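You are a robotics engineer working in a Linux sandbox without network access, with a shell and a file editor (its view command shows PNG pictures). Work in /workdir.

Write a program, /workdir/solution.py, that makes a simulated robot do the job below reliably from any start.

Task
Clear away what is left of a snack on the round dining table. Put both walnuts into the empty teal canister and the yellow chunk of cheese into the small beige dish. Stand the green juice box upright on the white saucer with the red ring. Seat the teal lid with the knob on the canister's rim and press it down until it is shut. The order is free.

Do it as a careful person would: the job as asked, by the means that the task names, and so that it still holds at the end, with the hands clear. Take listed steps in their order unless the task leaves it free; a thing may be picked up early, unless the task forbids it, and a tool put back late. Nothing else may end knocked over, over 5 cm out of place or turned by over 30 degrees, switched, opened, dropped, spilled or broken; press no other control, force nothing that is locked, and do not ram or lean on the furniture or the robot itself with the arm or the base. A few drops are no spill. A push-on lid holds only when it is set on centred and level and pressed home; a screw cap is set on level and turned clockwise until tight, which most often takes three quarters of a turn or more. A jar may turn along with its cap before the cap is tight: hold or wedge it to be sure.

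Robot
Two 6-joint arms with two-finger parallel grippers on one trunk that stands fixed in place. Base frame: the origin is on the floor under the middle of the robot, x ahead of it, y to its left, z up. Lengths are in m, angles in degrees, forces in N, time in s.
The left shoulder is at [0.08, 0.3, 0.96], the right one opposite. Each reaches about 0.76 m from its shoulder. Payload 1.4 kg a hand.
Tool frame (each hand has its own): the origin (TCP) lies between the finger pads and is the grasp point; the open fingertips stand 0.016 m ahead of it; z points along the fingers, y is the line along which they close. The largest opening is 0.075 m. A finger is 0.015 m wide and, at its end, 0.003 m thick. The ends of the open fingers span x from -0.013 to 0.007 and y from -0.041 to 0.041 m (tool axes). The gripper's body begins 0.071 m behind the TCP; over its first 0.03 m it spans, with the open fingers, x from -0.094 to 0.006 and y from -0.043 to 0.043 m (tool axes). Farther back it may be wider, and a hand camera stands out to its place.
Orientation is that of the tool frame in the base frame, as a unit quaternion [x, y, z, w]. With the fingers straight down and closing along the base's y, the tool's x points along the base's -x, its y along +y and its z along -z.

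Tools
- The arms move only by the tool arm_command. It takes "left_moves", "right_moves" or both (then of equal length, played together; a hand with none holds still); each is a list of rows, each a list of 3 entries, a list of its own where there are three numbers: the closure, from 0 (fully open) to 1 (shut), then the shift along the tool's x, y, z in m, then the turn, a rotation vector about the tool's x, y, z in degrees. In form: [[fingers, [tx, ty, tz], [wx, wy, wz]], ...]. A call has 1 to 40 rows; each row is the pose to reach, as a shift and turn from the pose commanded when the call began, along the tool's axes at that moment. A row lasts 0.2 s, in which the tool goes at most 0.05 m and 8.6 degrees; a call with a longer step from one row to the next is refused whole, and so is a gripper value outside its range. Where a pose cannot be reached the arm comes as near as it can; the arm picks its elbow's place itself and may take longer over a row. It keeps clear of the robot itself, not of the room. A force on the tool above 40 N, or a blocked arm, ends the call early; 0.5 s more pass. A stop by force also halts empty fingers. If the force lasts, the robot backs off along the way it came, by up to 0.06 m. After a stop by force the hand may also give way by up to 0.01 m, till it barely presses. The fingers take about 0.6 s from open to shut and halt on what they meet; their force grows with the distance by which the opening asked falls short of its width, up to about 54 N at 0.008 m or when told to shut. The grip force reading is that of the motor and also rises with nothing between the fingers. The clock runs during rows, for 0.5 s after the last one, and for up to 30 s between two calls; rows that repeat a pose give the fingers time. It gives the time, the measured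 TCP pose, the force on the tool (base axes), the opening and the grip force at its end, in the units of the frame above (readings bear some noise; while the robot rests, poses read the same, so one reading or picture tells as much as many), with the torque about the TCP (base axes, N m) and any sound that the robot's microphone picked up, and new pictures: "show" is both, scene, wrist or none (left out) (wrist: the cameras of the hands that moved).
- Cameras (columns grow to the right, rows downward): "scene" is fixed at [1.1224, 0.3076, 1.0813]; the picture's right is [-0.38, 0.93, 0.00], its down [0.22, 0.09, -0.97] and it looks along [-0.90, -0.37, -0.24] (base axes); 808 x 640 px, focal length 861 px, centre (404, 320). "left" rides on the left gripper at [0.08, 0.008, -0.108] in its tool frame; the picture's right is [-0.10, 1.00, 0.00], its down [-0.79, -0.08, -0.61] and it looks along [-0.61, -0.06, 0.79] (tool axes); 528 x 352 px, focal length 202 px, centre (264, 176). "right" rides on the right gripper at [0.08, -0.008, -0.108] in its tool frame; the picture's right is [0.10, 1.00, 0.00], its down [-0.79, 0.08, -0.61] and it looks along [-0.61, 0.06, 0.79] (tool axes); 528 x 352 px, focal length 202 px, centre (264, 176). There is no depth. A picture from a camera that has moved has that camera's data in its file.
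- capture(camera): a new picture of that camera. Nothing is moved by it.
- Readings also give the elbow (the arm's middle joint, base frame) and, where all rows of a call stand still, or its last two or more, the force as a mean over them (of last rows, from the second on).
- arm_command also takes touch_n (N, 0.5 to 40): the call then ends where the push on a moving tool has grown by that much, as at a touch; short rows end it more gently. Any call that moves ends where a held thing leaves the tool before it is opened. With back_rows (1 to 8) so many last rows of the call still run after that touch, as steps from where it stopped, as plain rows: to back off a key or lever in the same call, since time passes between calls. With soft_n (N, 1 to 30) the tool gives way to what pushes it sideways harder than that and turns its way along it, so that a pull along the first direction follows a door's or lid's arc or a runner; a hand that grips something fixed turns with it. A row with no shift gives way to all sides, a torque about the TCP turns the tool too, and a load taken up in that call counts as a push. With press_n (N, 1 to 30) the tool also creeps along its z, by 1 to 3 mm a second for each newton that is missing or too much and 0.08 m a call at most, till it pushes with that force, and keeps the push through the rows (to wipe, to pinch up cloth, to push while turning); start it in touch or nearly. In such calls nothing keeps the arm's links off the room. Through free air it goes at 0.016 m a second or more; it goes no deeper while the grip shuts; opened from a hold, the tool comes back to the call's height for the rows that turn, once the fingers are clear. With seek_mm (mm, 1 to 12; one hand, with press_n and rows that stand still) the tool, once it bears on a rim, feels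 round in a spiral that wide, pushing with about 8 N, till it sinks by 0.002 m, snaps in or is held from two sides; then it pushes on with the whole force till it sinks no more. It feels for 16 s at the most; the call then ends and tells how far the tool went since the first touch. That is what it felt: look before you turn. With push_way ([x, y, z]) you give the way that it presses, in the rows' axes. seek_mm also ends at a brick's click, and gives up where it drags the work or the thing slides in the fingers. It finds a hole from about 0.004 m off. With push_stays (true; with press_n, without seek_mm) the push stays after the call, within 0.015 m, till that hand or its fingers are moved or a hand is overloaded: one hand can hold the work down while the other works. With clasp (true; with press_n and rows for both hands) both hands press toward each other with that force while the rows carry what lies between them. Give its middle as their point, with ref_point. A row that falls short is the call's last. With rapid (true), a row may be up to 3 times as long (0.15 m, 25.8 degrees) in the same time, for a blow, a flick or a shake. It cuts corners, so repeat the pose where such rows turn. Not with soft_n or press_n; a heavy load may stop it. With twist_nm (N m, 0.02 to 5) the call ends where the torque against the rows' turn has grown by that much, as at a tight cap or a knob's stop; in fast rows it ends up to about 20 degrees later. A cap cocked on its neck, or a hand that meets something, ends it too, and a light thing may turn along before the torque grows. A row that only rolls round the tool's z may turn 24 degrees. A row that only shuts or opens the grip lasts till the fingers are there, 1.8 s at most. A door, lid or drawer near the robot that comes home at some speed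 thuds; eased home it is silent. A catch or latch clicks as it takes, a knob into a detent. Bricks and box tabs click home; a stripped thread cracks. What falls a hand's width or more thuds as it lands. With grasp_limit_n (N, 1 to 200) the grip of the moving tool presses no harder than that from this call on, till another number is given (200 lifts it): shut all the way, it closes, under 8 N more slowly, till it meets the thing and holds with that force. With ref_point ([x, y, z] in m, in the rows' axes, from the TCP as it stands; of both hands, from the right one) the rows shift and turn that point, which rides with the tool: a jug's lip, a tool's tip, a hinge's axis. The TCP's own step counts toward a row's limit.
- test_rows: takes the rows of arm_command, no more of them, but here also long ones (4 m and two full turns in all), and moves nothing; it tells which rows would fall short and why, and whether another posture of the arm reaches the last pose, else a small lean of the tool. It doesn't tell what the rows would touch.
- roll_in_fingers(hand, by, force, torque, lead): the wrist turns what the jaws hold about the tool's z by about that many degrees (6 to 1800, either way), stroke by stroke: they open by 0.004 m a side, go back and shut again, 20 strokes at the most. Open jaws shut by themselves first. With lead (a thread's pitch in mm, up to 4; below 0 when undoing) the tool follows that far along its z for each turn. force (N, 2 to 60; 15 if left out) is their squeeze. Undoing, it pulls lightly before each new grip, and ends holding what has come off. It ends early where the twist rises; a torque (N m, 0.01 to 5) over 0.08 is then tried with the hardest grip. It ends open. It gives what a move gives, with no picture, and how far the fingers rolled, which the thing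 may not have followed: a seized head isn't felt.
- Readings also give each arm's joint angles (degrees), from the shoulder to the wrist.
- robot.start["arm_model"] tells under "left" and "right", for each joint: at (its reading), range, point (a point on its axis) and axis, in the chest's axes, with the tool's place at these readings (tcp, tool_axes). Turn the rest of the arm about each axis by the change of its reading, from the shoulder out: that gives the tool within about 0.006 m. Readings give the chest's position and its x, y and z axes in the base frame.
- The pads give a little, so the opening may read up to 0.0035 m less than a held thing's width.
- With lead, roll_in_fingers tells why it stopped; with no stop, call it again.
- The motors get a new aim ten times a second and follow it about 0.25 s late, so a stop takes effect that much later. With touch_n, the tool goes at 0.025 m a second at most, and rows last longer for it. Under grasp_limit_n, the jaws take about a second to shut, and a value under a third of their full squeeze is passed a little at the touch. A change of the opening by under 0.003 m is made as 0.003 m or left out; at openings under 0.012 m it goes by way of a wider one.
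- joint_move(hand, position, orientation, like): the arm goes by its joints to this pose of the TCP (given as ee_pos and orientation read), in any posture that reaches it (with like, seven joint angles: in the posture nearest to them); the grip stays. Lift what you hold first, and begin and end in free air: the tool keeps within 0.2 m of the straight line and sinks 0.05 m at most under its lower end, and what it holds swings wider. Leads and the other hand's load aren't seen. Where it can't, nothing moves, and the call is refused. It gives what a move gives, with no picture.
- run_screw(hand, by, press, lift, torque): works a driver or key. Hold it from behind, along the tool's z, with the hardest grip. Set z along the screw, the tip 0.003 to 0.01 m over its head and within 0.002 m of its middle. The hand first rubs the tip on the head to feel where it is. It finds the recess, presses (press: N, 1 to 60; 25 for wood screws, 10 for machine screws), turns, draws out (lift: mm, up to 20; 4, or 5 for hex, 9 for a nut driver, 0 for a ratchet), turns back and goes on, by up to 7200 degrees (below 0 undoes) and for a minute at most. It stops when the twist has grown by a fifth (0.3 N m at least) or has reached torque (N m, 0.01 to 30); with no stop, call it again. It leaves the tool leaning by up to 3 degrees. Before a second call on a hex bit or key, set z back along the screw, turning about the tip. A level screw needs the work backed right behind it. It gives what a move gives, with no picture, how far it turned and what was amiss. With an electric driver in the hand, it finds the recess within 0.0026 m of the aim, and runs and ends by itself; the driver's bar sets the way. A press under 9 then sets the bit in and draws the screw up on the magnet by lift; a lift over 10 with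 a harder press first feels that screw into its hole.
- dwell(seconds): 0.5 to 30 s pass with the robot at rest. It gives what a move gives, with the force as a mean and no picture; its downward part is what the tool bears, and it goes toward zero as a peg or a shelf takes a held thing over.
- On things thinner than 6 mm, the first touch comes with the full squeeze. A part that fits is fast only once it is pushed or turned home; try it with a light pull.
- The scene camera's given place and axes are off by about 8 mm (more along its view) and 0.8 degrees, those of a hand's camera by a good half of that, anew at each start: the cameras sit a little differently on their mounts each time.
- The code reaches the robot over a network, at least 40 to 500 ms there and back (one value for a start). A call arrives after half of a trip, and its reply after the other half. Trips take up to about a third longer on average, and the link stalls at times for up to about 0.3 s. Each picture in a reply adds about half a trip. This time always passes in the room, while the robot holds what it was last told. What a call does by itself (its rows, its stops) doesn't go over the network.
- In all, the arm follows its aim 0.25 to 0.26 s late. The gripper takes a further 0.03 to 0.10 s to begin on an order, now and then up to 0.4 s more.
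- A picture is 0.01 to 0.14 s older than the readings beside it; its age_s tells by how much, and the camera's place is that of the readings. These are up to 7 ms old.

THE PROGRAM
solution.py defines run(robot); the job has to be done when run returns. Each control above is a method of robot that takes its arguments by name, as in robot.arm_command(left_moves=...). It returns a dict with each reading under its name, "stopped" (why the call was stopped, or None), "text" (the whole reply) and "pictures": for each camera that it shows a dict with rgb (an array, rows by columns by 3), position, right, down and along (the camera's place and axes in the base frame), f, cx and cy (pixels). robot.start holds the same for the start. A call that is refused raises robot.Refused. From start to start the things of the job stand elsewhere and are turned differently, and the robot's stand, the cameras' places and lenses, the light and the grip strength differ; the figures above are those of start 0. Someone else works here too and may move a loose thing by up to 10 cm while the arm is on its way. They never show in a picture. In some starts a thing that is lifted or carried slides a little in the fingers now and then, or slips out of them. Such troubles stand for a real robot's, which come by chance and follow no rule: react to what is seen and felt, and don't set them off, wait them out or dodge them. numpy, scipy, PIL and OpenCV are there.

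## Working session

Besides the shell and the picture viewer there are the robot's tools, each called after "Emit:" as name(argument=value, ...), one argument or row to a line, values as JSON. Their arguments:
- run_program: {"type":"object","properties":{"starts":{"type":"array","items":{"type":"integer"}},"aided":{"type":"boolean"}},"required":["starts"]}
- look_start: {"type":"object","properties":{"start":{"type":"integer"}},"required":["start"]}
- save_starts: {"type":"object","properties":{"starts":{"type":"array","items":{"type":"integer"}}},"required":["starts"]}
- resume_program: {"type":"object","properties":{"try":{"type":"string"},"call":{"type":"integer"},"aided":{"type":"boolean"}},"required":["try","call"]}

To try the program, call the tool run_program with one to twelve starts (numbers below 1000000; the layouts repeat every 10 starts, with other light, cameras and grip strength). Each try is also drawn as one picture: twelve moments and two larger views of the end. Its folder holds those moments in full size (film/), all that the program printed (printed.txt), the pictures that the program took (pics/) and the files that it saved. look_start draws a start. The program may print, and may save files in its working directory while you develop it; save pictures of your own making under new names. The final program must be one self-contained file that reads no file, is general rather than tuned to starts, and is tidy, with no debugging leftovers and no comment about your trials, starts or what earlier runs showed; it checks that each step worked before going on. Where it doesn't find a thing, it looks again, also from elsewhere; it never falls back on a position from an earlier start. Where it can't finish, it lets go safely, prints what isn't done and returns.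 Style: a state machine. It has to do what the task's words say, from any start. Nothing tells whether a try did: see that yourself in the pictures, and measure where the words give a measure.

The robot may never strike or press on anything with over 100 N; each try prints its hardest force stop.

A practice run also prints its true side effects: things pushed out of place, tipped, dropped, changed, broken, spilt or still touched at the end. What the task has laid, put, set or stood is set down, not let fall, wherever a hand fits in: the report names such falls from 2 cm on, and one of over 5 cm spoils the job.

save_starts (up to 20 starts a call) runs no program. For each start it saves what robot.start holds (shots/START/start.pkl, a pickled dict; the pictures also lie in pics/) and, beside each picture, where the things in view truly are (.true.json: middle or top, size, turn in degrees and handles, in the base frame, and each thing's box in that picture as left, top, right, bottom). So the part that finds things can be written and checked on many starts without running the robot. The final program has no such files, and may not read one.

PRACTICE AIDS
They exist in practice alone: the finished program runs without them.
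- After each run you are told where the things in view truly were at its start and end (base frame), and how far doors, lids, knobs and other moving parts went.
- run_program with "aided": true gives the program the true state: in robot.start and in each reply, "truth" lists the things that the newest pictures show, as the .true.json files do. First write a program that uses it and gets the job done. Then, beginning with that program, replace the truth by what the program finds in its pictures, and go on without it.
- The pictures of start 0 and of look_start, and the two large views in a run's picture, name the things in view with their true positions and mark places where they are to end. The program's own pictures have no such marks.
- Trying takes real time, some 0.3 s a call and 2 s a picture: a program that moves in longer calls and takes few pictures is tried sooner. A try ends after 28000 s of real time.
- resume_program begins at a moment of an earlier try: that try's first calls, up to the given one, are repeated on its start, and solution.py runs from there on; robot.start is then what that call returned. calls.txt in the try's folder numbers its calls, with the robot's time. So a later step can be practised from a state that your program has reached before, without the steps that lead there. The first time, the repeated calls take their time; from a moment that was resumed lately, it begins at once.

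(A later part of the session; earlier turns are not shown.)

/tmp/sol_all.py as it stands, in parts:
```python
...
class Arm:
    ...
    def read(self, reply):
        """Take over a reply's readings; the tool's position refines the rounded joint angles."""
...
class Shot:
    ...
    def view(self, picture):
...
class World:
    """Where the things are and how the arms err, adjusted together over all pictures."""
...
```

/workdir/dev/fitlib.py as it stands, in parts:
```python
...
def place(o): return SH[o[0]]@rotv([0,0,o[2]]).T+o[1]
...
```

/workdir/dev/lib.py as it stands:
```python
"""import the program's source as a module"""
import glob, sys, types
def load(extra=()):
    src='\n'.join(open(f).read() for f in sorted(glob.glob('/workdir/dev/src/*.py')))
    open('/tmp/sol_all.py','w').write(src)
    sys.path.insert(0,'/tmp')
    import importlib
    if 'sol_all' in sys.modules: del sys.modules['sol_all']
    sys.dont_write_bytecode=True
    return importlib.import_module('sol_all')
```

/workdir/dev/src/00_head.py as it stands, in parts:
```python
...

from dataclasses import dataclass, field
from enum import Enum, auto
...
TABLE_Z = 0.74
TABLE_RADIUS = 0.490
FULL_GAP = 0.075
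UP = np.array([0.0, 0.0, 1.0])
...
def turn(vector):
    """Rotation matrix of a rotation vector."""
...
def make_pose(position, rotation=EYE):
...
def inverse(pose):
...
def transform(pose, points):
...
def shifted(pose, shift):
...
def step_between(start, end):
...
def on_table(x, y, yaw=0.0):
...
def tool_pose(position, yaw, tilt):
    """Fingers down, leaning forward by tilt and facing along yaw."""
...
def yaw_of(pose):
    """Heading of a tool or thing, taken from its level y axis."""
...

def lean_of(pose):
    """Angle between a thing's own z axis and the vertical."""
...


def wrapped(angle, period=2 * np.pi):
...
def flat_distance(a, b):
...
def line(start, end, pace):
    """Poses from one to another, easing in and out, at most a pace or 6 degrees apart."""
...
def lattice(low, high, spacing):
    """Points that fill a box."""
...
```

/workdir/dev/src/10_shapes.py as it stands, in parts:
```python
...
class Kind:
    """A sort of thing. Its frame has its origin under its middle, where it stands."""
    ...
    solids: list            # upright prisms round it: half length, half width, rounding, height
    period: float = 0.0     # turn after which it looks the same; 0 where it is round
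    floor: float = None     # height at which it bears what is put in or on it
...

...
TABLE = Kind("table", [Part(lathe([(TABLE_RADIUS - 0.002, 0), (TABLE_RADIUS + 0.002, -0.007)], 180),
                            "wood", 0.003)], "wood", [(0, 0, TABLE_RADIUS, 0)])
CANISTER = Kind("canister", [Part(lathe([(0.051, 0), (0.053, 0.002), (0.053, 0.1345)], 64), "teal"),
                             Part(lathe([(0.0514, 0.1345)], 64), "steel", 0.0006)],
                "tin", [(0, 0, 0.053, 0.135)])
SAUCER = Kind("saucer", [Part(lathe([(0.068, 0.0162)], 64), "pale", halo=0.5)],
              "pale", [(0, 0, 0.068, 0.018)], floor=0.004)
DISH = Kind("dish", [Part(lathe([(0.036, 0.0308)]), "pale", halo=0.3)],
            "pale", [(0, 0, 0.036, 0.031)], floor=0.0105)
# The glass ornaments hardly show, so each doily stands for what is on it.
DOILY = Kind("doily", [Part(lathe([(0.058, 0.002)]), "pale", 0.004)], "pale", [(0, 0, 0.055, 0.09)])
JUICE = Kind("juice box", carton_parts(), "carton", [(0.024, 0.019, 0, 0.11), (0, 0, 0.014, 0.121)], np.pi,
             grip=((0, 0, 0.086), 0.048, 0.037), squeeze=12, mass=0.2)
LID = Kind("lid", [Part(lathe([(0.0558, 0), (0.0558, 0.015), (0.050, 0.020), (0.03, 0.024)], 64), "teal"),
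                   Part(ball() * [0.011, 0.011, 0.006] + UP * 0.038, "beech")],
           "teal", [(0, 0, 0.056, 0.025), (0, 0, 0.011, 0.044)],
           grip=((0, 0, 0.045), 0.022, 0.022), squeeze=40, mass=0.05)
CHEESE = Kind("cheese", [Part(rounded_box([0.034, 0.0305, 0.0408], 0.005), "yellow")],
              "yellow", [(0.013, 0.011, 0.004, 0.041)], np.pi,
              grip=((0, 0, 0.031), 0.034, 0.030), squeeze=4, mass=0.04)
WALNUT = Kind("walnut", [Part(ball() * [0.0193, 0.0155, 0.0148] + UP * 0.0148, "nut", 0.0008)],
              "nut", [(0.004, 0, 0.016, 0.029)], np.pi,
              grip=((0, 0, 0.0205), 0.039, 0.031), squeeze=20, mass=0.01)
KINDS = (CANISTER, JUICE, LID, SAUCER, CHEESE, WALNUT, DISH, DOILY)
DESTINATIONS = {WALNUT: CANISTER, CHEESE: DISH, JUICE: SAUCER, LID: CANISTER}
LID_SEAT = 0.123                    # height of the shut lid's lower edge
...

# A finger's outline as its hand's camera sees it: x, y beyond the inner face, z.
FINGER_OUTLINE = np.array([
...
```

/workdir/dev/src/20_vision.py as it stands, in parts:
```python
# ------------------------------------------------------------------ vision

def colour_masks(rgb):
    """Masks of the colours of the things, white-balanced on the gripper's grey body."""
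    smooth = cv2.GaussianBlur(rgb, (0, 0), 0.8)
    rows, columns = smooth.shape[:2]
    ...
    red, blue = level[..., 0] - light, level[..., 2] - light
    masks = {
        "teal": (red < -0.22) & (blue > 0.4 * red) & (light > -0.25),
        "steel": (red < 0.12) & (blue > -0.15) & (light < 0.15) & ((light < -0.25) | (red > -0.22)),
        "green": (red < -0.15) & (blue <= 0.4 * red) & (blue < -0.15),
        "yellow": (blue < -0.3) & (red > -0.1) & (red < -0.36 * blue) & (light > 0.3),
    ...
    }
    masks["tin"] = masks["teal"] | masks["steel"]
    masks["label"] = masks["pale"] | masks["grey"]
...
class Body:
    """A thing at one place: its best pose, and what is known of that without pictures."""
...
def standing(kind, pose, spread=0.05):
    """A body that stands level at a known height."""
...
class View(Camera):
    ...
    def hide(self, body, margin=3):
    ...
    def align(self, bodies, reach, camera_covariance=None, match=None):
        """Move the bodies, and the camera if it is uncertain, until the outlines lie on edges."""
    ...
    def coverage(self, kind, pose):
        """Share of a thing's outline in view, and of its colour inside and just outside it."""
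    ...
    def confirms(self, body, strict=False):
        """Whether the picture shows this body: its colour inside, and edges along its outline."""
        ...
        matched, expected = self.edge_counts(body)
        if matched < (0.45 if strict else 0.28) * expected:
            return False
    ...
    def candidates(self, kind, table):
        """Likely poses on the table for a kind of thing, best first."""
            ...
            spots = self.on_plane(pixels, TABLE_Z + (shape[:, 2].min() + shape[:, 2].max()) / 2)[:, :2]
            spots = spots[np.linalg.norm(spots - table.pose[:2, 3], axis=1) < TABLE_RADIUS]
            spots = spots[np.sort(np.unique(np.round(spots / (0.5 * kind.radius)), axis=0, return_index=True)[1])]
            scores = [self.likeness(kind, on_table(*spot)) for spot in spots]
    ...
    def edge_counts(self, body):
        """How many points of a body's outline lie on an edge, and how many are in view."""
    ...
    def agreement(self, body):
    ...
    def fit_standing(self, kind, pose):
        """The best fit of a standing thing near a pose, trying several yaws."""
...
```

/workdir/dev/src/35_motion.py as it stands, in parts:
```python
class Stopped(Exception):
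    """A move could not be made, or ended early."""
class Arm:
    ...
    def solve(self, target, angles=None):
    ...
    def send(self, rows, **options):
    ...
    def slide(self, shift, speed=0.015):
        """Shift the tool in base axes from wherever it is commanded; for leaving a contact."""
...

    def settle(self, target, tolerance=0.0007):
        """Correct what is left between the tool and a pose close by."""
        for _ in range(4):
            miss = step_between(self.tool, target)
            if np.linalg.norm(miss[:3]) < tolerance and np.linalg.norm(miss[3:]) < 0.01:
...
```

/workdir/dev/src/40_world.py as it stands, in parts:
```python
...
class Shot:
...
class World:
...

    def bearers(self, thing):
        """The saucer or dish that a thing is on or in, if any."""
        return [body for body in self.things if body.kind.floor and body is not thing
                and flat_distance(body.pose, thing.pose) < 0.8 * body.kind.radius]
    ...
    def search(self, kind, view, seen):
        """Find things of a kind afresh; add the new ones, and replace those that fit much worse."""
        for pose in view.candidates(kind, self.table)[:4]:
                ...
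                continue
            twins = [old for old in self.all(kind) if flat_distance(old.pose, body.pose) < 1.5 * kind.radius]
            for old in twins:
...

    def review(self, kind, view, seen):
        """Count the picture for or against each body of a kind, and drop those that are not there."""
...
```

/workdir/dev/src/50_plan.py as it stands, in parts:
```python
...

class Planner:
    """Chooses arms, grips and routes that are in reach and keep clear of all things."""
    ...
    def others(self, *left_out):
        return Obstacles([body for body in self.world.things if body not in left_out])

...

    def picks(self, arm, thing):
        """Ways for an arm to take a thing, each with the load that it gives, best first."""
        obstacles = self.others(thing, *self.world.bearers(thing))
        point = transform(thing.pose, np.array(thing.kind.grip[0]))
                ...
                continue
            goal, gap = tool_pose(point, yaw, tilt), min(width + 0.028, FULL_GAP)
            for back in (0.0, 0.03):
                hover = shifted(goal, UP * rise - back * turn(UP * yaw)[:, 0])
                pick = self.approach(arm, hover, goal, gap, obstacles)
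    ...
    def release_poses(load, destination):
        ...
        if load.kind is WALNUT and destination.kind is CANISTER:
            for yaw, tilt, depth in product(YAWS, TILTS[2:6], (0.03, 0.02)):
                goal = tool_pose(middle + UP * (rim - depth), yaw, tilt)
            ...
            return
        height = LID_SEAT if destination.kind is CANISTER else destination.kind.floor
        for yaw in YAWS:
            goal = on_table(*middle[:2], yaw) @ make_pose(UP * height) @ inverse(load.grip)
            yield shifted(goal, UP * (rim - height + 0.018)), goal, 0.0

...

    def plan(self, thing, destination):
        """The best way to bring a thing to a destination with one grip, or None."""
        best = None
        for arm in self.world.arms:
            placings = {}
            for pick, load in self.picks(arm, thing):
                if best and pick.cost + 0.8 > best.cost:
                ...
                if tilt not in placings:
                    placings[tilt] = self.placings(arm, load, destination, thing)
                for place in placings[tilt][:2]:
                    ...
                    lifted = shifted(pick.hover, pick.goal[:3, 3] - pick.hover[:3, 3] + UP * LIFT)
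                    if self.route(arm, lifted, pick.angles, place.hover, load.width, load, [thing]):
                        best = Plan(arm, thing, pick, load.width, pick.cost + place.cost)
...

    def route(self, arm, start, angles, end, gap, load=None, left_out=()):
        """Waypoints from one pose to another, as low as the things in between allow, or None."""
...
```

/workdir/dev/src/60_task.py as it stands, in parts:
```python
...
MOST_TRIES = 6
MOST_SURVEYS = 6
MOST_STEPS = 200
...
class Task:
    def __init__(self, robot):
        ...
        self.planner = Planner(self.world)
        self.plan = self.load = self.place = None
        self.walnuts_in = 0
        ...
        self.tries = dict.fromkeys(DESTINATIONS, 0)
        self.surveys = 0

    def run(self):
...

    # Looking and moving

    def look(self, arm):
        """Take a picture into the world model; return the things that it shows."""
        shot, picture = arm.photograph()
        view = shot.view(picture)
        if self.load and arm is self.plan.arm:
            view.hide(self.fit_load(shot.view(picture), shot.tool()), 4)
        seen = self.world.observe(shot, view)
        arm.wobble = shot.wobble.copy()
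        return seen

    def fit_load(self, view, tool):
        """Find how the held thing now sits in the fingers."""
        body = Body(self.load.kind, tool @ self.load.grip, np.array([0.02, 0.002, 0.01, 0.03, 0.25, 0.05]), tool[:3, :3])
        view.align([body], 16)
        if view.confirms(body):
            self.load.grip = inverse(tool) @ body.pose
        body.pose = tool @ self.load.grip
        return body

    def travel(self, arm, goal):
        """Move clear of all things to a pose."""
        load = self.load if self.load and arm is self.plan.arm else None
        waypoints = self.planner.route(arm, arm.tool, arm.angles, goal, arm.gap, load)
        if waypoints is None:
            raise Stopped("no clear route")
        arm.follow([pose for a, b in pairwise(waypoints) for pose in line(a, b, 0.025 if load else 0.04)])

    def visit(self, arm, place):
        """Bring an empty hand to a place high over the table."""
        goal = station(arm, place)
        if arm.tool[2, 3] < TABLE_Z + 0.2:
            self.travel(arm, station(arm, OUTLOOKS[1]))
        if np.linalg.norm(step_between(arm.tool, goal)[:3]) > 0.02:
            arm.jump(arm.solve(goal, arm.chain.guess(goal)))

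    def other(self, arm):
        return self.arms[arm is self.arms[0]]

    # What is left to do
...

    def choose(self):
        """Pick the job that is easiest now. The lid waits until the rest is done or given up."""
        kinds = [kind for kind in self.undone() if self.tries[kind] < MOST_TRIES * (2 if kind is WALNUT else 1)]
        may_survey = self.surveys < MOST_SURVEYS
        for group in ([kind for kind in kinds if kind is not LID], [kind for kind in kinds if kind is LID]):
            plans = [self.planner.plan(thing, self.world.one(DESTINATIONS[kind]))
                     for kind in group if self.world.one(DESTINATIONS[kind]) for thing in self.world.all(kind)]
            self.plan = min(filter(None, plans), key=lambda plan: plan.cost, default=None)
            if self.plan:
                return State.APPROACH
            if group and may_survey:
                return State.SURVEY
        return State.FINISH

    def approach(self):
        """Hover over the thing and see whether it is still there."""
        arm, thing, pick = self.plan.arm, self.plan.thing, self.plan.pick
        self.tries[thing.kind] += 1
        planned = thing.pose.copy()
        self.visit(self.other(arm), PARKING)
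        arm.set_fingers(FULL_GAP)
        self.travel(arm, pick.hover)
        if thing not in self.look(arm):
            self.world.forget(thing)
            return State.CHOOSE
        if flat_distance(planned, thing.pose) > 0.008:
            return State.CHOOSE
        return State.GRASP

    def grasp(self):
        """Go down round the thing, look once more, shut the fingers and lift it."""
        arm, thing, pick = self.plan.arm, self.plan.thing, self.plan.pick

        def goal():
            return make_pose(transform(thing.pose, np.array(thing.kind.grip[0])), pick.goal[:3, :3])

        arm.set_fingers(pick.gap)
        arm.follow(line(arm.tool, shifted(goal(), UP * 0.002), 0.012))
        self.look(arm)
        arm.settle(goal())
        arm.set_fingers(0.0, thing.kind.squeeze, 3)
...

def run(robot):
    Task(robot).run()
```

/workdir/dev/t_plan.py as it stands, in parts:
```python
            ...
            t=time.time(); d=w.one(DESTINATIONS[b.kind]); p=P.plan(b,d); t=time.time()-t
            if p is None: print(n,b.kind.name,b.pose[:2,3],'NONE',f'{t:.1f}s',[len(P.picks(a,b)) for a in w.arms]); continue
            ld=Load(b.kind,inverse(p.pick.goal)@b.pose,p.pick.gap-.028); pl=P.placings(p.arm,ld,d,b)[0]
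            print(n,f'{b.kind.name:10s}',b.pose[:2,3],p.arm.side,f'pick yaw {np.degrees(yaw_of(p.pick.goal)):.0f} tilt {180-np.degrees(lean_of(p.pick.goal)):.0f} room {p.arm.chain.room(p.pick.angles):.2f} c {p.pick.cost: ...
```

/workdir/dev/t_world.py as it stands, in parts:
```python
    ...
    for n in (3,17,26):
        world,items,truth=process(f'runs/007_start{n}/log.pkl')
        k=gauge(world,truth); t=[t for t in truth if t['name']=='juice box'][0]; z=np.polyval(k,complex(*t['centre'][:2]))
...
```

View /tmp/m.png

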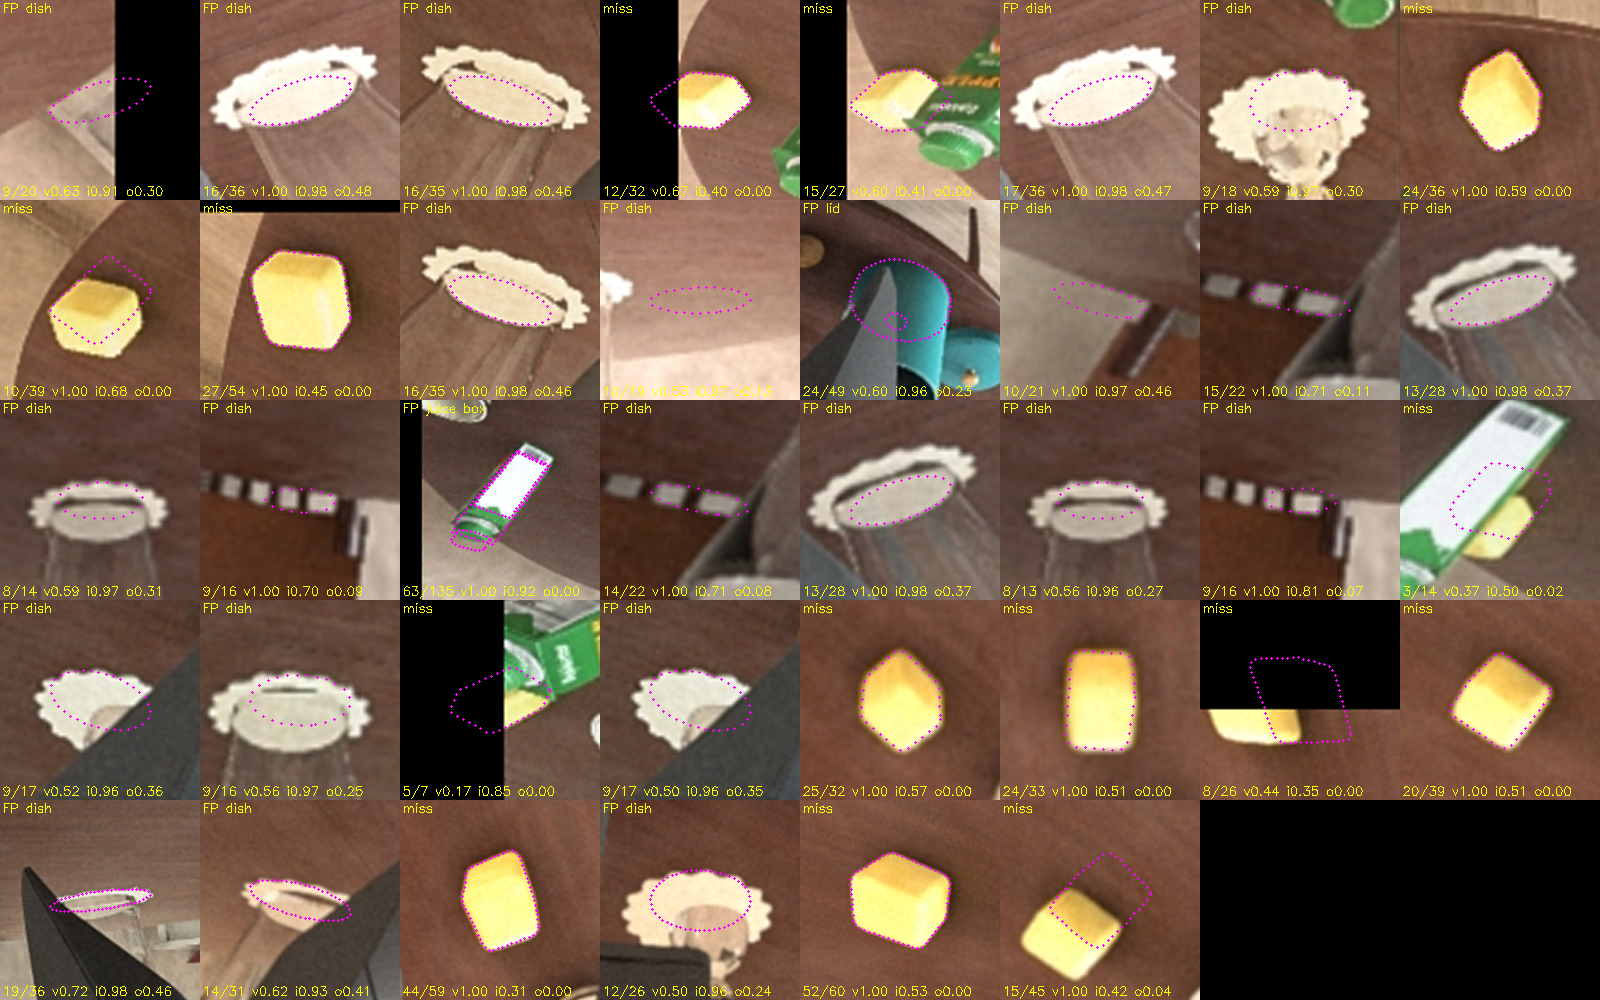

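```bash
cd /workdir; cat > dev/t_col.py <<'EOF'
import sys,pickle,json,glob; sys.path.insert(0,'/workdir/dev')
import numpy as np, cv2
from lib import load
S=load(); np.set_printoptions(precision=2,suppress=True,linewidth=160)
from collections import defaultdict
D=defaultdict(list)
W={'cheese chunk':'yellow','nut dish':'pale','saucer':'pale','walnut':'nut'}
for n in range(80):
    st=pickle.load(open(f'shots/{n}/start.pkl','rb'))
    for side in('left','right'):
        f=glob.glob(f'shots/{n}/pics/*{side}*.true.json')[0]; T=json.load(open(f)); T=T if isinstance(T,list) else T.get('things',T)
        rgb=st['pictures'][side]['rgb'].astype(np.float32); masks,red=S.colour_masks(rgb)
        body=np.median(rgb[295:330,200:330].reshape(-1,3),axis=0)
        for t in T:
            if t['name'] in W and 'box' in t:
                l,u,r,b=t['box']
                if l<2 or u<2 or r>525 or b>349 or r-l<14 or b-u<14: continue
                yy,xx=np.mgrid[:352,:528]; m=((xx-(l+r)/2)/(r-l))**2+((yy-(u+b)/2)/(b-u))**2<.3**2
                px=cv2.GaussianBlur(rgb,(0,0),.8)[m]
                if (px.mean(1)<1.25*body.mean()).mean()>.15 and t['name']!='walnut': continue
                if t['name']=='walnut' and (masks['grey'][m].mean()>.1 or masks['teal'][m].mean()>.05 or masks['steel'][m].mean()>.1): continue
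                hi=px[np.argsort(px[:,2])[int(.8*len(px))]]
                D[t['name']].append((masks[W[t['name']]][m].mean(),masks['yellow'][m].mean(),n,side[0],body,hi,np.log((hi+3)/(body+3))))
for k,v in D.items():
    print(k,len(v),'own',np.percentile([e[0] for e in v],[0,5,25,50]),'yellow',np.percentile([e[1] for e in v],[50,90,100]))
    key=(lambda e:e[0]) if k in('cheese chunk','walnut') else (lambda e:e[6][2]-e[6][1])
    for e in sorted(v,key=key)[:int(sys.argv[1])]: print(f'  {e[0]:.2f} {e[2]}{e[3]} body {e[4].astype(int)} px {e[5].astype(int)} red {e[6][0]-e[6][1]:.2f} blue {e[6][2]-e[6][1]:.2f} light {e[6][1]:.2f}')
EOF
python dev/t_col.py 10
```

```text
walnut 164 own [0.   0.88 1.   1.  ] yellow [0. 0. 0.]
  0.00 17r body [38 36 34] px [109  86  68] red 0.18 blue -0.17 light 0.83
  0.02 58r body [57 56 56] px [128 102  84] red 0.21 blue -0.18 light 0.58
  0.59 18r body [57 56 56] px [132 100  76] red 0.25 blue -0.26 light 0.56
  0.84 45l body [65 64 62] px [204 157 102] red 0.24 blue -0.39 light 0.88
  0.84 22r body [70 67 64] px [177 130  76] red 0.26 blue -0.47 light 0.65
  0.85 32r body [52 52 51] px [128  99  69] red 0.25 blue -0.34 light 0.62
  0.85 35l body [63 64 64] px [171 130  78] red 0.28 blue -0.50 light 0.69
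  0.86 5l body [65 62 60] px [173 125  74] red 0.27 blue -0.48 light 0.68
  0.87 65l body [77 76 77] px [156 124  94] red 0.21 blue -0.29 light 0.48
  0.89 59r body [72 68 62] px [162 115  63] red 0.28 blue -0.49 light 0.51
cheese chunk 70 own [0.22 0.69 1.   1.  ] yellow [1. 1. 1.]
  0.22 26r body [73 65 58] px [254 253 147] red -0.11 blue -0.42 light 1.33
  0.40 35r body [74 72 70] px [254 254 197] red -0.03 blue -0.22 light 1.23
  0.66 16r body [73 72 69] px [254 254 186] red -0.01 blue -0.27 light 1.24
  0.67 46r body [67 68 67] px [246 251 186] red -0.01 blue -0.29 light 1.28
  0.71 36r body [73 69 65] px [242 235 165] red -0.03 blue -0.29 light 1.20
  0.73 71r body [47 47 45] px [230 212 117] red 0.08 blue -0.54 light 1.46
  0.74 76r body [59 57 56] px [228 224 164] red -0.01 blue -0.29 light 1.33
  0.75 69r body [70 68 67] px [254 253 192] red -0.02 blue -0.26 light 1.28
  0.82 2r body [74 71 67] px [254 254 177] red -0.04 blue -0.30 light 1.25
  0.85 0r body [75 72 69] px [254 254 176] red -0.04 blue -0.32 light 1.23
nut dish 79 own [0.86 1.   1.   1.  ] yellow [0. 0. 0.]
  1.00 64r body [60 58 56] px [155 139 110] red 0.07 blue -0.20 light 0.85
  1.00 34r body [49 48 48] px [161 150 124] red 0.05 blue -0.19 light 1.10
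  1.00 47r body [52 52 52] px [156 144 119] red 0.08 blue -0.19 light 0.99
  1.00 13r body [52 51 49] px [149 139 112] red 0.05 blue -0.18 light 0.97
  1.00 50r body [51 50 48] px [167 157 127] red 0.04 blue -0.17 light 1.11
  1.00 52r body [57 57 58] px [179 174 148] red 0.03 blue -0.17 light 1.08
  1.00 71r body [47 47 45] px [157 148 119] red 0.06 blue -0.17 light 1.11
  1.00 10r body [59 59 56] px [153 149 118] red 0.03 blue -0.17 light 0.90
  1.00 26r body [73 65 58] px [207 177 133] red 0.05 blue -0.17 light 0.97
  1.00 32r body [52 52 51] px [155 151 124] red 0.02 blue -0.17 light 1.03
saucer 51 own [0.46 0.5  1.   1.  ] yellow [0. 0. 0.]
  1.00 28r body [54 55 59] px [251 249 254] red 0.02 blue -0.06 light 1.47
  1.00 65r body [56 56 60] px [247 244 247] red 0.01 blue -0.05 light 1.43
  0.99 62r body [58 61 65] px [203 209 214] red 0.02 blue -0.04 light 1.20
  1.00 32r body [52 52 51] px [234 233 223] red 0.00 blue -0.03 light 1.46
  0.54 41r body [65 64 64] px [247 238 232] red 0.01 blue -0.03 light 1.28
  1.00 12r body [47 47 47] px [222 222 216] red 0.00 blue -0.02 light 1.51
  1.00 72r body [64 66 65] px [247 251 242] red 0.02 blue -0.02 light 1.30
  1.00 52r body [57 57 58] px [240 242 241] red -0.01 blue -0.02 light 1.41
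  1.00 63l body [87 87 89] px [254 254 254] red 0.00 blue -0.02 light 1.05
  1.00 68r body [55 56 57] px [235 241 242] red -0.01 blue -0.02 light 1.42
```

```bash
cd /workdir; python - <<'EOF'
p='dev/src/20_vision.py'; s=open(p).read()
a=s.index('        "green": (red'); b=s.index('        "pale":')
s=s[:a]+'''        "green": (red < -0.15) & (blue <= 0.4 * red) & (blue < -0.15) & ~glaring,
        "yellow": (blue < np.where(glaring, -0.16, -0.3)) & (red > -0.2) & (red < -0.36 * blue) & (light > 0.3),
        "nut": (red > 0.1) & (red >= -0.36 * blue) & np.where(light > 0.35, (blue < -0.16) & (red < -1.3 * blue),
                                                              (blue < -0.26) & (red < -blue)),
'''+s[b:]
s=s.replace('''    masks = {
''','''    glaring = smooth[..., :2].min(axis=2) > 228
    masks = {
''')
s=s.replace('''    masks["tin"] =''','''    masks["yellow"] &= ~masks["green"]
    masks["tin"] =''')
open(p,'w').write(s)
p='dev/src/10_shapes.py'; s=open(p).read(); s=s.replace('"beech"','"nut"'); open(p,'w').write(s)
p='dev/src/00_head.py'; s=open(p).read(); s=s.replace("TABLE_RADIUS = 0.490","TABLE_RADIUS = 0.489"); open(p,'w').write(s)
EOF
cat > dev/t_tp.py <<'EOF'
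import sys; sys.path.insert(0,'/workdir/dev')
from t_world import *
from collections import defaultdict
D=defaultdict(list)
old=S.World.search
def search(self,kind,view,seen):
    for pose in view.candidates(kind,self.table)[:4]:
        b=view.fit_standing(kind,pose); m,e=view.edge_counts(b); cov=view.coverage(kind,b.pose)
        if cov[0]<.5 or cov[1]<.7 or cov[1]-cov[2]<.35 or kind is DOILY: continue
        ok=any(t['name']==NAMES[kind.name] and np.linalg.norm(np.array(t['centre'][:2])-b.pose[:2,3])<.025 for t in TR)
        s=view.pose[:3,3]-b.pose[:3,3]
        D[kind.name,ok].append((m/e,m,*cov,np.degrees(np.arcsin(s[2]/np.linalg.norm(s)))))
    old(self,kind,view,seen)
S.World.search=search
for n in (3,17,26):
    TR=pickle.load(open(f'runs/007_start{n}/log.pkl','rb'))[0]['truth']
    process(f'runs/007_start{n}/log.pkl')
np.set_printoptions(precision=2)
for k,v in sorted(D.items()):
    v=np.array(v); q=[5,20,50] if k[1] else [50,80,100]
    print(k,len(v),'frac',np.percentile(v[:,0],q),'m',np.percentile(v[:,1],q).astype(int),'in',np.percentile(v[:,3],q),'out',np.percentile(v[:,4],[100-x for x in q]),'elev',np.percentile(v[:,5],q).astype(int))
EOF
python dev/t_tp.py
```

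```text
survey scale 1.0050 lid:(0.7,-0.9) dish:(0.1,-0.2) canister:(0.2,-0.1) saucer:(-0.8,0.2) dish:(-816.4,305.4) juice box:(-0.6,0.2,1°) walnut:(-0.4,0.1,0°) walnut:(0.9,-0.4,-1°) cheese:(-0.5,-0.1,-1°) doily:(-7.7,287.3) doily:(-7.3,-3.0) dish:(-490.7,288.8)
all    scale 1.0056 lid:(0.5,-1.1) dish:(-0.1,-0.4) canister:(0.1,-0.0) saucer:(-0.9,0.3) juice box:(-0.7,0.2,1°) walnut:(-0.5,0.3,1°) walnut:(1.0,-0.2,-3°) cheese:(-0.7,-0.1,-0°) doily:(-7.1,286.9) doily:(-7.3,-3.8) dish:(-622.5,196.2) doily:(-270.8,69.5) dish:(-430.4,219.0)
survey scale 1.0042 canister:(-0.4,-0.0) saucer:(-0.1,0.1) dish:(0.1,0.4) lid:(0.3,-0.5) dish:(-767.4,117.8) walnut:(-0.1,0.2,-3°) walnut:(0.9,-0.4,-16°) doily:(-6.0,-4.9) cheese:(0.1,0.0,-2°) doily:(-8.8,289.9) juice box:(0.1,0.3,-0°)
all    scale 1.0045 canister:(-0.4,-0.2) saucer:(-0.1,0.2) dish:(0.3,0.2) lid:(0.2,-0.5) walnut:(-0.1,0.3,-2°) walnut:(1.3,-0.6,-8°) doily:(-5.6,-5.1) cheese:(0.2,-0.1,-1°) doily:(-9.6,289.5) juice box:(0.1,0.3,-0°) dish:(-684.3,76.6)
survey scale 1.0035 canister:(0.4,0.0) lid:(0.5,0.2) saucer:(0.8,-0.0) dish:(-0.5,-0.2) dish:(-198.5,-374.7) juice box:(-0.6,0.5,0°) walnut:(-0.3,0.6,-1°) walnut:(0.7,-1.0,-5°) doily:(-6.9,-3.1) cheese:(-0.3,-0.4,1°) doily:(1.4,283.8)
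all    scale 1.0033 canister:(0.4,0.1) lid:(0.6,0.0) saucer:(0.7,-0.0) dish:(-0.5,-0.2) dish:(-198.7,-374.3) juice box:(-0.4,0.6,0°) walnut:(-0.4,0.5,1°) walnut:(0.4,-1.2,-5°) doily:(-6.6,-2.5) cheese:(-0.4,-0.3,1°) doily:(0.5,284.8) dish:(-221.5,-306.3) doily:(-386.1,94.1) dish:(-127.9,-78.5)
('canister', False) 16 frac [0.07 0.11 0.56] m [ 8 11 40] in [0.8  0.86 0.97] out [0.22 0.03 0.02] elev [44 62 70]
('canister', True) 76 frac [0.38 0.59 0.68] m [26 37 59] in [0.83 0.87 0.95] out [0.14 0.13 0.08] elev [29 32 47]
('cheese', True) 30 frac [0.67 0.86 0.96] m [24 33 41] in [0.85 0.93 0.97] out [0. 0. 0.] elev [29 33 56]
('dish', False) 180 frac [0.33 0.43 0.84] m [ 8 13 32] in [0.96 0.98 0.98] out [0.44 0.32 0.02] elev [28 41 60]
('dish', True) 61 frac [0.72 0.8  0.95] m [25 35 45] in [0.97 0.98 0.98] out [0.27 0.16 0.02] elev [33 39 54]
('juice box', False) 7 frac [0.43 0.59 0.62] m [55 63 64] in [0.88 0.91 0.92] out [0.01 0.   0.  ] elev [33 38 53]
('juice box', True) 32 frac [0.42 0.51 0.55] m [20 47 61] in [0.78 0.85 0.91] out [0.09 0.05 0.02] elev [34 40 54]
('lid', False) 5 frac [0.43 0.55 0.62] m [23 26 33] in [0.92 0.95 0.96] out [0.18 0.05 0.  ] elev [44 48 54]
('lid', True) 36 frac [0.43 0.63 0.79] m [23 30 43] in [0.75 0.78 0.88] out [0.01 0.   0.  ] elev [31 40 48]
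('saucer', False) 166 frac [0.31 0.43 0.81] m [14 18 48] in [0.94 0.97 0.98] out [0.22 0.05 0.  ] elev [27 40 68]
('saucer', True) 88 frac [0.56 0.82 0.96] m [17 43 52] in [0.85 0.92 0.97] out [0.28 0.09 0.  ] elev [36 45 55]
('walnut', False) 9 frac [0.35 0.54 0.85] m [ 8 11 16] in [0.89 0.92 0.96] out [0.41 0.06 0.03] elev [27 38 51]
('walnut', True) 105 frac [0.74 0.82 0.93] m [12 17 26] in [0.89 0.96 0.97] out [0.06 0.02 0.  ] elev [24 36 44]
```

```bash
cd /workdir; python - <<'EOF'
p='dev/src/00_head.py'; s=open(p).read(); s=s.replace("TABLE_RADIUS = 0.489","TABLE_RADIUS = 0.49"); s=s.replace("from dataclasses import dataclass, field","from dataclasses import dataclass, field, replace")
s=s.replace('''def lean_of(''','''def heading(yaw):
    return np.array([np.cos(yaw), np.sin(yaw), 0.0])


def lean_of(''')
open(p,'w').write(s)
p='dev/src/10_shapes.py'; s=open(p).read()
s=s.replace("    period: float = 0.0 ","    clarity: float          # share of its outline that has to show as an edge for it to be found\n    period: float = 0.0 ")
s=s.replace("[(0, 0, TABLE_RADIUS, 0)])","[(0, 0, TABLE_RADIUS, 0)], 0.0)").replace("[(0, 0, 0.053, 0.135)])","[(0, 0, 0.053, 0.135)], 0.45)").replace("0.018)], floor","0.018)], 0.55, floor").replace("0.031)], floor","0.031)], 0.65, floor").replace("[(0, 0, 0.055, 0.09)])","[(0, 0, 0.055, 0.09)], 0.45)")
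s=s.replace("0.121)], np.pi,","0.121)], 0.42, np.pi,").replace("(0, 0, 0.011, 0.044)],\n","(0, 0, 0.011, 0.044)], 0.5,\n").replace("0.041)], np.pi,","0.041)], 0.6, np.pi,").replace("0.029)], np.pi,","0.029)], 0.62, np.pi,")
s=s.replace("KINDS = (",'SPOT = Kind("free place", [], "wood", [(0, 0, 0, 0)], 0.0, floor=0.0005)\nKINDS = (')
s=s.replace("# A finger's outline as","PAD_MIDDLE = np.array([-0.003, 0.0, 0.0])      # in the tool frame\n# A finger's outline as")
open(p,'w').write(s)
p='dev/src/20_vision.py'; s=open(p).read()
s=s.replace("(0.45 if strict else 0.28) * expected","(1.0 if strict else 0.6) * body.kind.clarity * expected")
s=s.replace("            spots = spots[np.linalg.norm(spots - table.pose[:2, 3], axis=1) < TABLE_RADIUS]\n","            spots = spots[(np.linalg.norm(spots - table.pose[:2, 3], axis=1) < TABLE_RADIUS) & (spots[:, 0] < FARTHEST)]\n")
s=s.replace("# ------------------------------------------------------------------ vision\n","# ------------------------------------------------------------------ vision\n\nFARTHEST = 0.86     # things beyond this x are out of the arms' way\n\n")
s=s.replace("FARTHEST = 0.86     # things beyond this x are out of the arms' way\n\n\ndef","FARTHEST = 0.86     # things beyond this x are out of the arms' way\n\n\ndef")
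open(p,'w').write(s)
p='dev/src/40_world.py'; s=open(p).read()
a=s.index('            twins = [old'); b=s.index('    def review(')
s=s[:a]+'''            old = next((old for old in self.all(kind) if flat_distance(old.pose, body.pose) < 1.5 * kind.radius), None)
            if old is None:
                body.support = 0
                self.things.append(body)
            elif (view.coverage(kind, body.pose)[0] > 0.8
                  and view.agreement(body) > 1.3 * max(view.agreement(seen.get(old, old)), 0) + 6):
                self.relocate(old, body.pose)
            else:
                continue
            seen[old or body] = standing(kind, body.pose, 0.01)

    def relocate(self, body, pose):
        """Give a body a new pose; earlier pictures keep a copy at the old one."""
        former = replace(body)
        for shot in self.shots:
            if body in shot.sightings:
                shot.sightings[former] = shot.sightings.pop(body)
        body.pose = body.anchor = pose

'''+s[b:]
s=s.replace("add the new ones, and replace those that fit much worse","add the new ones, and move known ones that fit much better there")
open(p,'w').write(s)

p='dev/src/50_plan.py'; s=open(p).read()
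s=s.replace('''            goal, gap = tool_pose(point, yaw, tilt), min(width + 0.028, FULL_GAP)
''','''            goal, gap = grip_pose(thing, tool_pose(point, yaw, tilt)), min(width + 0.026, FULL_GAP)
''').replace("back * turn(UP * yaw)[:, 0]","back * heading(yaw)")
s=s.replace('''class Planner:''','''def grip_pose(thing, tool):
    """The tool, turned as it is, with its pads at the place where a thing is taken."""
    level = (tool[:3, :3] @ PAD_MIDDLE) * [1, 1, 0]
    return make_pose(transform(thing.pose, np.array(thing.kind.grip[0])) - level, tool[:3, :3])


@cache
def dip(tilt):
    """How far ahead of the canister's middle and how deep the tilted fingers safely reach into it."""
    canister, fingers = standing(CANISTER, make_pose(-UP * CANISTER.height)), both_fingers(0.045)
    for depth in (0.03, 0.025, 0.02, 0.015, 0.01, 0.005):
        room, ahead = max((distance_within(canister, transform(tool_pose([ahead, 0, -depth], 0, tilt), fingers)), ahead)
                          for ahead in np.linspace(-0.012, 0.012, 7))
        if room > 0.009:
            break
    return ahead, depth


class Planner:''')
a=s.index('            for yaw, tilt, depth in product'); b=s.index('            return\n        height = LID_SEAT')
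s=s[:a]+'''            for yaw, tilt in product(YAWS, TILTS[1:6]):
                ahead, depth = dip(tilt)
                goal = tool_pose(middle + UP * (rim - depth) + ahead * heading(yaw), yaw, tilt)
                yield shifted(goal, UP * (depth + 0.042)), goal, 20 * (0.03 - depth)
'''+s[b:]
s=s.replace("yield shifted(goal, UP * (rim - height + 0.018)), goal, 0.0","yield shifted(goal, UP * (rim - height + 0.022)), goal, 0.0")
s=s.replace('''    def route(self''','''    def free_places(self, thing, near):
        """Places on the table with room for a thing and a hand, those near a point first."""
        obstacles, table = self.others(thing), self.world.table
        rated = []
        for x, y in lattice((0.3, -0.45), (0.6, 0.45), 0.03):
            spot = standing(SPOT, on_table(x, y))
            room = min(obstacles.distance(spot.pose[None, :3, 3]),
                       TABLE_RADIUS - 0.02 - flat_distance(spot.pose, table.pose)) - thing.kind.radius
            if room > 0.02:
                rated.append((np.linalg.norm(spot.pose[:2, 3] - near[:2]) - 3 * min(room, 0.07), spot))
        return [spot for _, spot in sorted(rated, key=lambda entry: entry[0])]

    def plan_by_stopover(self, thing, destination):
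        """A way to a free place from which a second grip reaches the destination, or None."""
        between = (thing.pose[:3, 3] + destination.pose[:3, 3]) / 2 * [0.85, 0.5, 1]
        for spot in self.free_places(thing, between)[:24:3]:
            plan = self.plan(thing, spot)
            if plan and self.plan(replace(thing, pose=shifted(thing.pose, spot.pose[:3, 3] - thing.pose[:3, 3])),
                                  destination, thing):
                return replace(plan, stopover=spot)
        return None

    def route(self''')
s=s.replace('''    def picks(self, arm, thing):''','''    def picks(self, arm, thing, original):''').replace("self.others(thing, *self.world.bearers(thing))","self.others(original, *self.world.bearers(thing))")
s=s.replace('''    def plan(self, thing, destination):
        """The best way to bring a thing to a destination with one grip, or None."""
        best = None''','''    def plan(self, thing, destination, original=None):
        """The best way to bring a thing to a destination with one grip, or None.

        The thing may be an imagined copy of an original that stands elsewhere.
        """
        best, original = None, original or thing''').replace("self.picks(arm, thing):","self.picks(arm, thing, original):").replace("self.placings(arm, load, destination, thing)","self.placings(arm, load, destination, original)").replace("load.width, load, [thing])","load.width, load, [original])")
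s=s.replace("        return Obstacles([body for body in self.world.things if body not in left_out])","        return Obstacles([body for body in self.world.credible() if body not in left_out])")
open(p,'w').write(s)
p='dev/src/40_world.py'; s=open(p).read()
s=s.replace('''    def bearers(self''','''    def credible(self):
        """The best bodies of each kind, and any other that several pictures have shown."""
        return [body for body in self.things
                if body.support > 1 or body in self.all(body.kind)[:2 if body.kind is WALNUT else 1]]

    def bearers(self''').replace("return [body for body in self.things if body.kind.floor and","return [body for body in self.credible() if body.kind.floor and")
open(p,'w').write(s)

p='dev/src/60_task.py'; s=open(p).read()
a=s.index('    # Looking and moving'); b=s.index('    def visit(')
s=s[:a]+'''    # Looking and moving

    def load_of(self, arm):
        return self.load if self.load and arm is self.plan.arm else None

    def look(self, arm):
        """Take a picture into the world model; return the things that it shows."""
        shot, picture = arm.photograph()
        view = shot.view(picture)
        if self.load_of(arm):
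            view.hide(self.fit_load(view, shot.tool()), 4)
        seen = self.world.observe(shot, view)
        arm.wobble = shot.wobble.copy()
        return seen

    def fit_load(self, view, tool):
        """Find how the held thing now sits in the fingers."""
        kind, spread = self.load.kind, np.array([0.02, 0.002, 0.01, 0.03, 0.25, 0.05])
        before, after = (Body(kind, tool @ self.load.grip, spread, tool[:3, :3]) for _ in range(2))
        view.align([after], 16)
        if view.confirms(after) and view.agreement(after) > 1.2 * view.agreement(before) + 4:
            self.load.grip = inverse(tool) @ after.pose
            return after
        return before

    def travel(self, arm, goal):
        """Move clear of all things to a pose."""
        load = self.load_of(arm)
        waypoints = self.planner.route(arm, arm.tool, arm.angles, goal, arm.gap, load)
        if waypoints is None:
            raise Stopped("no clear route")
        arm.follow([pose for a, b in pairwise(waypoints) for pose in line(a, b, 0.025 if load else 0.04)])

    def rise(self, arm, height):
        """Bring the tool up to a height, drawing it back where it would not reach."""
        start = arm.tool
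        for back in (0.0, 0.3, 0.7):
            goal = shifted(start, (UP - back * heading(yaw_of(start))) * max(height - start[2, 3], 0.0))
            angles = arm.solve(goal)
            if angles is not None and arm.chain.room(angles) > 0:
                break
        arm.follow(line(start, goal, 0.012))

    def seek(self, arm, kind, place):
        """Look for a thing round a place from a few other sides; return whether one was seen."""
        bearing = np.arctan2(*(place - arm.chain.pivots[0])[1::-1])
        for back, side, height in ((0.07, 0.0, 0.2), (0.1, 0.6, 0.18), (0.1, -0.6, 0.18), (0.16, 0.0, 0.2)):
            point = place * [1, 1, 0] + UP * (TABLE_Z + height) - back * heading(bearing + side)
            views = [tool_pose(point, bearing + side, tilt) for tilt in TILTS[:5]]
            if self.load_of(arm):
                views = [make_pose(point, turn(UP * (bearing + side - yaw_of(arm.tool))) @ arm.tool[:3, :3])]
            for view in views:
                if self.planner.route(arm, arm.tool, arm.angles, view, arm.gap, self.load_of(arm)):
                    self.travel(arm, view)
                    if any(body.kind is kind for body in self.look(arm)):
                        return True
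                    break
        return False

'''+s[b:]
a=s.index('    def choose(self)'); b=s.index('def run(robot)')
s=s[:a]+'''    def choose(self):
        """Pick the job that is easiest now. The lid waits until the rest is done or given up."""
        kinds = [kind for kind in self.undone() if self.tries[kind] < MOST_TRIES * (2 if kind is WALNUT else 1)]
        for group in ([kind for kind in kinds if kind is not LID], [kind for kind in kinds if kind is LID]):
            jobs = [(thing, self.world.one(DESTINATIONS[thing.kind])) for thing in self.world.credible()
                    if thing.kind in group and self.world.one(DESTINATIONS[thing.kind])]
            for method in (self.planner.plan, self.planner.plan_by_stopover):
                plans = [plan for job in jobs if (plan := method(*job))]
                if plans:
                    self.plan, self.setbacks = min(plans, key=lambda plan: plan.cost), 0
                    return State.APPROACH
            if group and self.surveys < MOST_SURVEYS:
                return State.SURVEY
        return State.FINISH

    def approach(self):
        """Hover over the thing and see whether all is still as planned."""
        arm, thing, pick = self.plan.arm, self.plan.thing, self.plan.pick
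        planned = thing.pose.copy()
        self.visit(self.other(arm), PARKING)
        arm.set_fingers(pick.gap)
        self.travel(arm, pick.hover)
        if thing not in self.look(arm):
            self.world.forget(thing)
            if thing.kind in self.missing():
                self.seek(arm, thing.kind, planned[:3, 3])
            return State.CHOOSE
        change = step_between(planned, thing.pose)
        turned = thing.kind is not WALNUT and abs(wrapped(change[5], np.pi)) > 0.08
        obstacles = self.planner.others(thing, *self.world.bearers(thing))
        if (np.linalg.norm(change[:2]) > 0.008 or turned
                or not self.planner.approach(arm, pick.hover, grip_pose(thing, pick.goal), pick.gap, obstacles)):
            return State.CHOOSE
        return State.GRASP

    def grasp(self):
        """Go down round the thing, look once more, shut the fingers and lift it."""
        arm, thing, pick = self.plan.arm, self.plan.thing, self.plan.pick
        self.tries[thing.kind] += 1
        goal = grip_pose(thing, pick.goal)
        arm.follow(line(arm.tool, shifted(goal, UP * 0.002), 0.012))
        self.look(arm)
        if thing not in self.world.things or flat_distance(goal, grip_pose(thing, goal)) > 0.008:
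            raise Stopped(f"the {thing.kind.name} has moved")
        arm.settle(grip_pose(thing, goal), 0.002)
        grip = inverse(arm.tool) @ thing.pose
        grip[1, 3] = 0.0
        arm.set_fingers(0.0, thing.kind.squeeze, 3)
        if abs(arm.gap - self.plan.width) > 0.008:
            raise Stopped(f"the fingers did not close on the {thing.kind.name}")
        self.take(Load(thing.kind, grip, arm.gap))
        self.world.forget(thing)
        arm.follow(line(arm.tool, shifted(arm.tool, UP * LIFT), 0.01))
        self.look(arm)
        return State.CARRY

    def take(self, load):
        self.load = load
        self.plan.arm.chain.payload = ((load.kind.mass, transform(load.grip, UP * load.kind.height / 2)) if load
                                       else (0.0, np.zeros(3)))

    def is_holding(self):
        return self.load is not None and abs(self.plan.arm.gap - self.load.width) < 0.008

    def carry(self):
        """Bring the load over its destination and see whether that is still there."""
        arm = self.plan.arm
        if not self.is_holding():
            raise Stopped(f"the {self.load.kind.name} has slipped out")
        self.destination = self.plan.stopover or self.world.one(DESTINATIONS[self.load.kind])
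        self.place = self.destination and self.planner.placing(arm, self.load, self.destination)
        if not self.place:
            if self.plan.stopover and self.setbacks > MOST_SETBACKS:
                return State.FINISH
            self.choose_stopover()
            raise Stopped("no way to the destination")
        planned = self.destination.pose.copy()
        self.travel(arm, self.place.hover)
        if self.destination not in self.look(arm) and not self.plan.stopover:
            self.world.forget(self.destination)
            if self.destination.kind in self.missing():
                self.seek(arm, self.destination.kind, planned[:3, 3])
            raise Stopped(f"the {self.destination.kind.name} is not where it was")
        if flat_distance(planned, self.destination.pose) > 0.008:
            raise Stopped(f"the {self.destination.kind.name} has moved")
        return State.SET_DOWN

    def choose_stopover(self):
        arm = self.plan.arm
        held = Body(self.load.kind, arm.tool @ self.load.grip, None)
        self.plan.stopover = next((spot for spot in self.planner.free_places(held, arm.tool[:3, 3])[:30]
                                   if self.planner.placing(arm, self.load, spot)), None)

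    def release_pose(self):
        """Where the tool has to be, as load and destination were last seen."""
        poses = self.planner.release_poses(self.load, self.destination)
        return min((goal for _, goal, _ in poses), key=lambda goal: np.linalg.norm(step_between(goal, self.place.goal)))

    def set_down(self):
        """Line the load up just over its destination, lower it and let go."""
        arm, above = self.plan.arm, self.place.hover[2, 3] - self.place.goal[2, 3] - 0.008
        for _ in range(2 if self.load.kind is LID else 1):
            arm.follow(line(arm.tool, shifted(self.release_pose(), UP * above), 0.01))
            self.look(arm)
        if not self.is_holding():
            raise Stopped(f"the {self.load.kind.name} has slipped out")
        if not (self.plan.stopover or self.destination in self.world.things):
            raise Stopped(f"the {self.destination.kind.name} is not where it was")
        goal = self.release_pose()
        arm.settle(shifted(goal, UP * above), 0.001 if self.load.kind is LID else 0.0025)
        if self.load.kind is LID and not self.plan.stopover:
            return State.PRESS
        arm.follow(line(arm.tool, goal, 0.008))
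        if arm.tool[2, 3] > goal[2, 3] + 0.002 and arm.force[2] < 4:
            arm.follow([goal])
        self.let_go()
        return State.CHECK

    def let_go(self):
        """Open the fingers a little and take the hand up off the thing."""
        arm, load = self.plan.arm, self.load
        self.placed = Body(load.kind, arm.tool @ load.grip, np.array([0.01, 0.01, 0.003, 0.1, 0.1, 0.3]))
        arm.set_fingers(load.width + 0.012, rows=2)
        self.take(None)
        if load.kind is WALNUT and not self.plan.stopover:
            self.walnuts_in += 1
            self.placed = None
        else:
            self.world.things.append(self.placed)
        top = TABLE_Z + self.destination.kind.height
        self.rise(arm, max(top, self.placed.pose[2, 3] + load.kind.height if self.placed else 0.0) + 0.035)

    def press(self):
        arm = self.plan.arm
        goal = self.release_pose()
        arm.follow(line(arm.tool, shifted(goal, UP * 0.012), 0.006))
        print("lid", ((arm.tool @ self.load.grip)[:3, 3] - self.destination.pose[:3, 3]) * 1e3)
        reply = arm.send([[arm.closure, [0, 0, 0], [0, 0, 0]]] * 15, press_n=28, push_way=(arm.tool[:3, :3].T @ -UP).tolist())
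        print(reply["text"])
        arm.command = None
        self.look(arm)
        print("lid", ((arm.tool @ self.load.grip)[:3, 3] - self.destination.pose[:3, 3]) * 1e3)
        self.let_go()
        self.lid_shut = True
        return State.CHECK

    def check(self):
        """See that the thing is where it was put."""
        arm, placed = self.plan.arm, self.placed
        seen = self.look(arm)
        if placed and placed not in seen and not self.seek(arm, placed.kind, placed.pose[:3, 3]):
            self.world.forget(placed)
        elif placed:
            placed.support += 4
        return State.CHOOSE

    def recover(self):
        """Get clear after a move that failed, and go on from what the hand then holds."""
        self.setbacks += 1
        if self.plan is None:
            return State.FINISH
        arm = self.plan.arm
        if self.is_holding():
            arm.slide(UP * 0.01)
            if self.setbacks > MOST_SETBACKS and not self.plan.stopover:
                self.choose_stopover()
            return State.CARRY
        lost = self.load
        self.take(None)
        arm.set_fingers(max(arm.gap, self.plan.pick.gap))
        arm.slide(UP * 0.03)
        self.look(arm)
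        if lost and lost.kind in self.missing():
            self.seek(arm, lost.kind, arm.tool[:3, 3])
        return State.CHOOSE

    def finish(self):
        for arm in self.arms:
            self.visit(arm, PARKING)
        for kind in self.undone():
            print(f"Not done: the {kind.name}")


'''+s[b:]
s=s.replace("MOST_SURVEYS = 6","MOST_SETBACKS = 4\nMOST_SURVEYS = 6").replace("self.plan = self.load = self.place = None","self.plan = self.load = self.destination = self.place = self.placed = None").replace("        self.surveys = 0\n","        self.surveys = self.setbacks = 0\n")
open(p,'w').write(s)
p='dev/src/50_plan.py'; s=open(p).read()
s=s.replace('''    def plan(self, thing''','''    def placing(self, arm, load, destination):
        """The best way to put down a load to which there is a route from where the arm is, or None."""
        return next((place for place in self.placings(arm, load, destination)[:6]
                     if self.route(arm, arm.tool, arm.angles, place.hover, arm.gap, load)), None)

    def plan(self, thing''')
open(p,'w').write(s)
p='dev/src/35_motion.py'; s=open(p).read()
s=s.replace("def settle(self, target, tolerance=0.0007):","def settle(self, target, tolerance):").replace("for _ in range(4):\n            miss","for _ in range(6):\n            miss").replace("< 0.01:\n                break","< 0.015:\n                break")
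open(p,'w').write(s)
EOF
sed -i 's/len(P.picks(a,b))/len(P.picks(a,b,b))/; s/p.pick.gap-.028/p.width/' dev/t_plan.py; dev/build.sh dbg; grep -n "claim\|beech" dev/src/*.py
```

```text
dev/src/40_world.py:134:                self.claim(view, body)
dev/src/40_world.py:145:    def claim(view, body):
```

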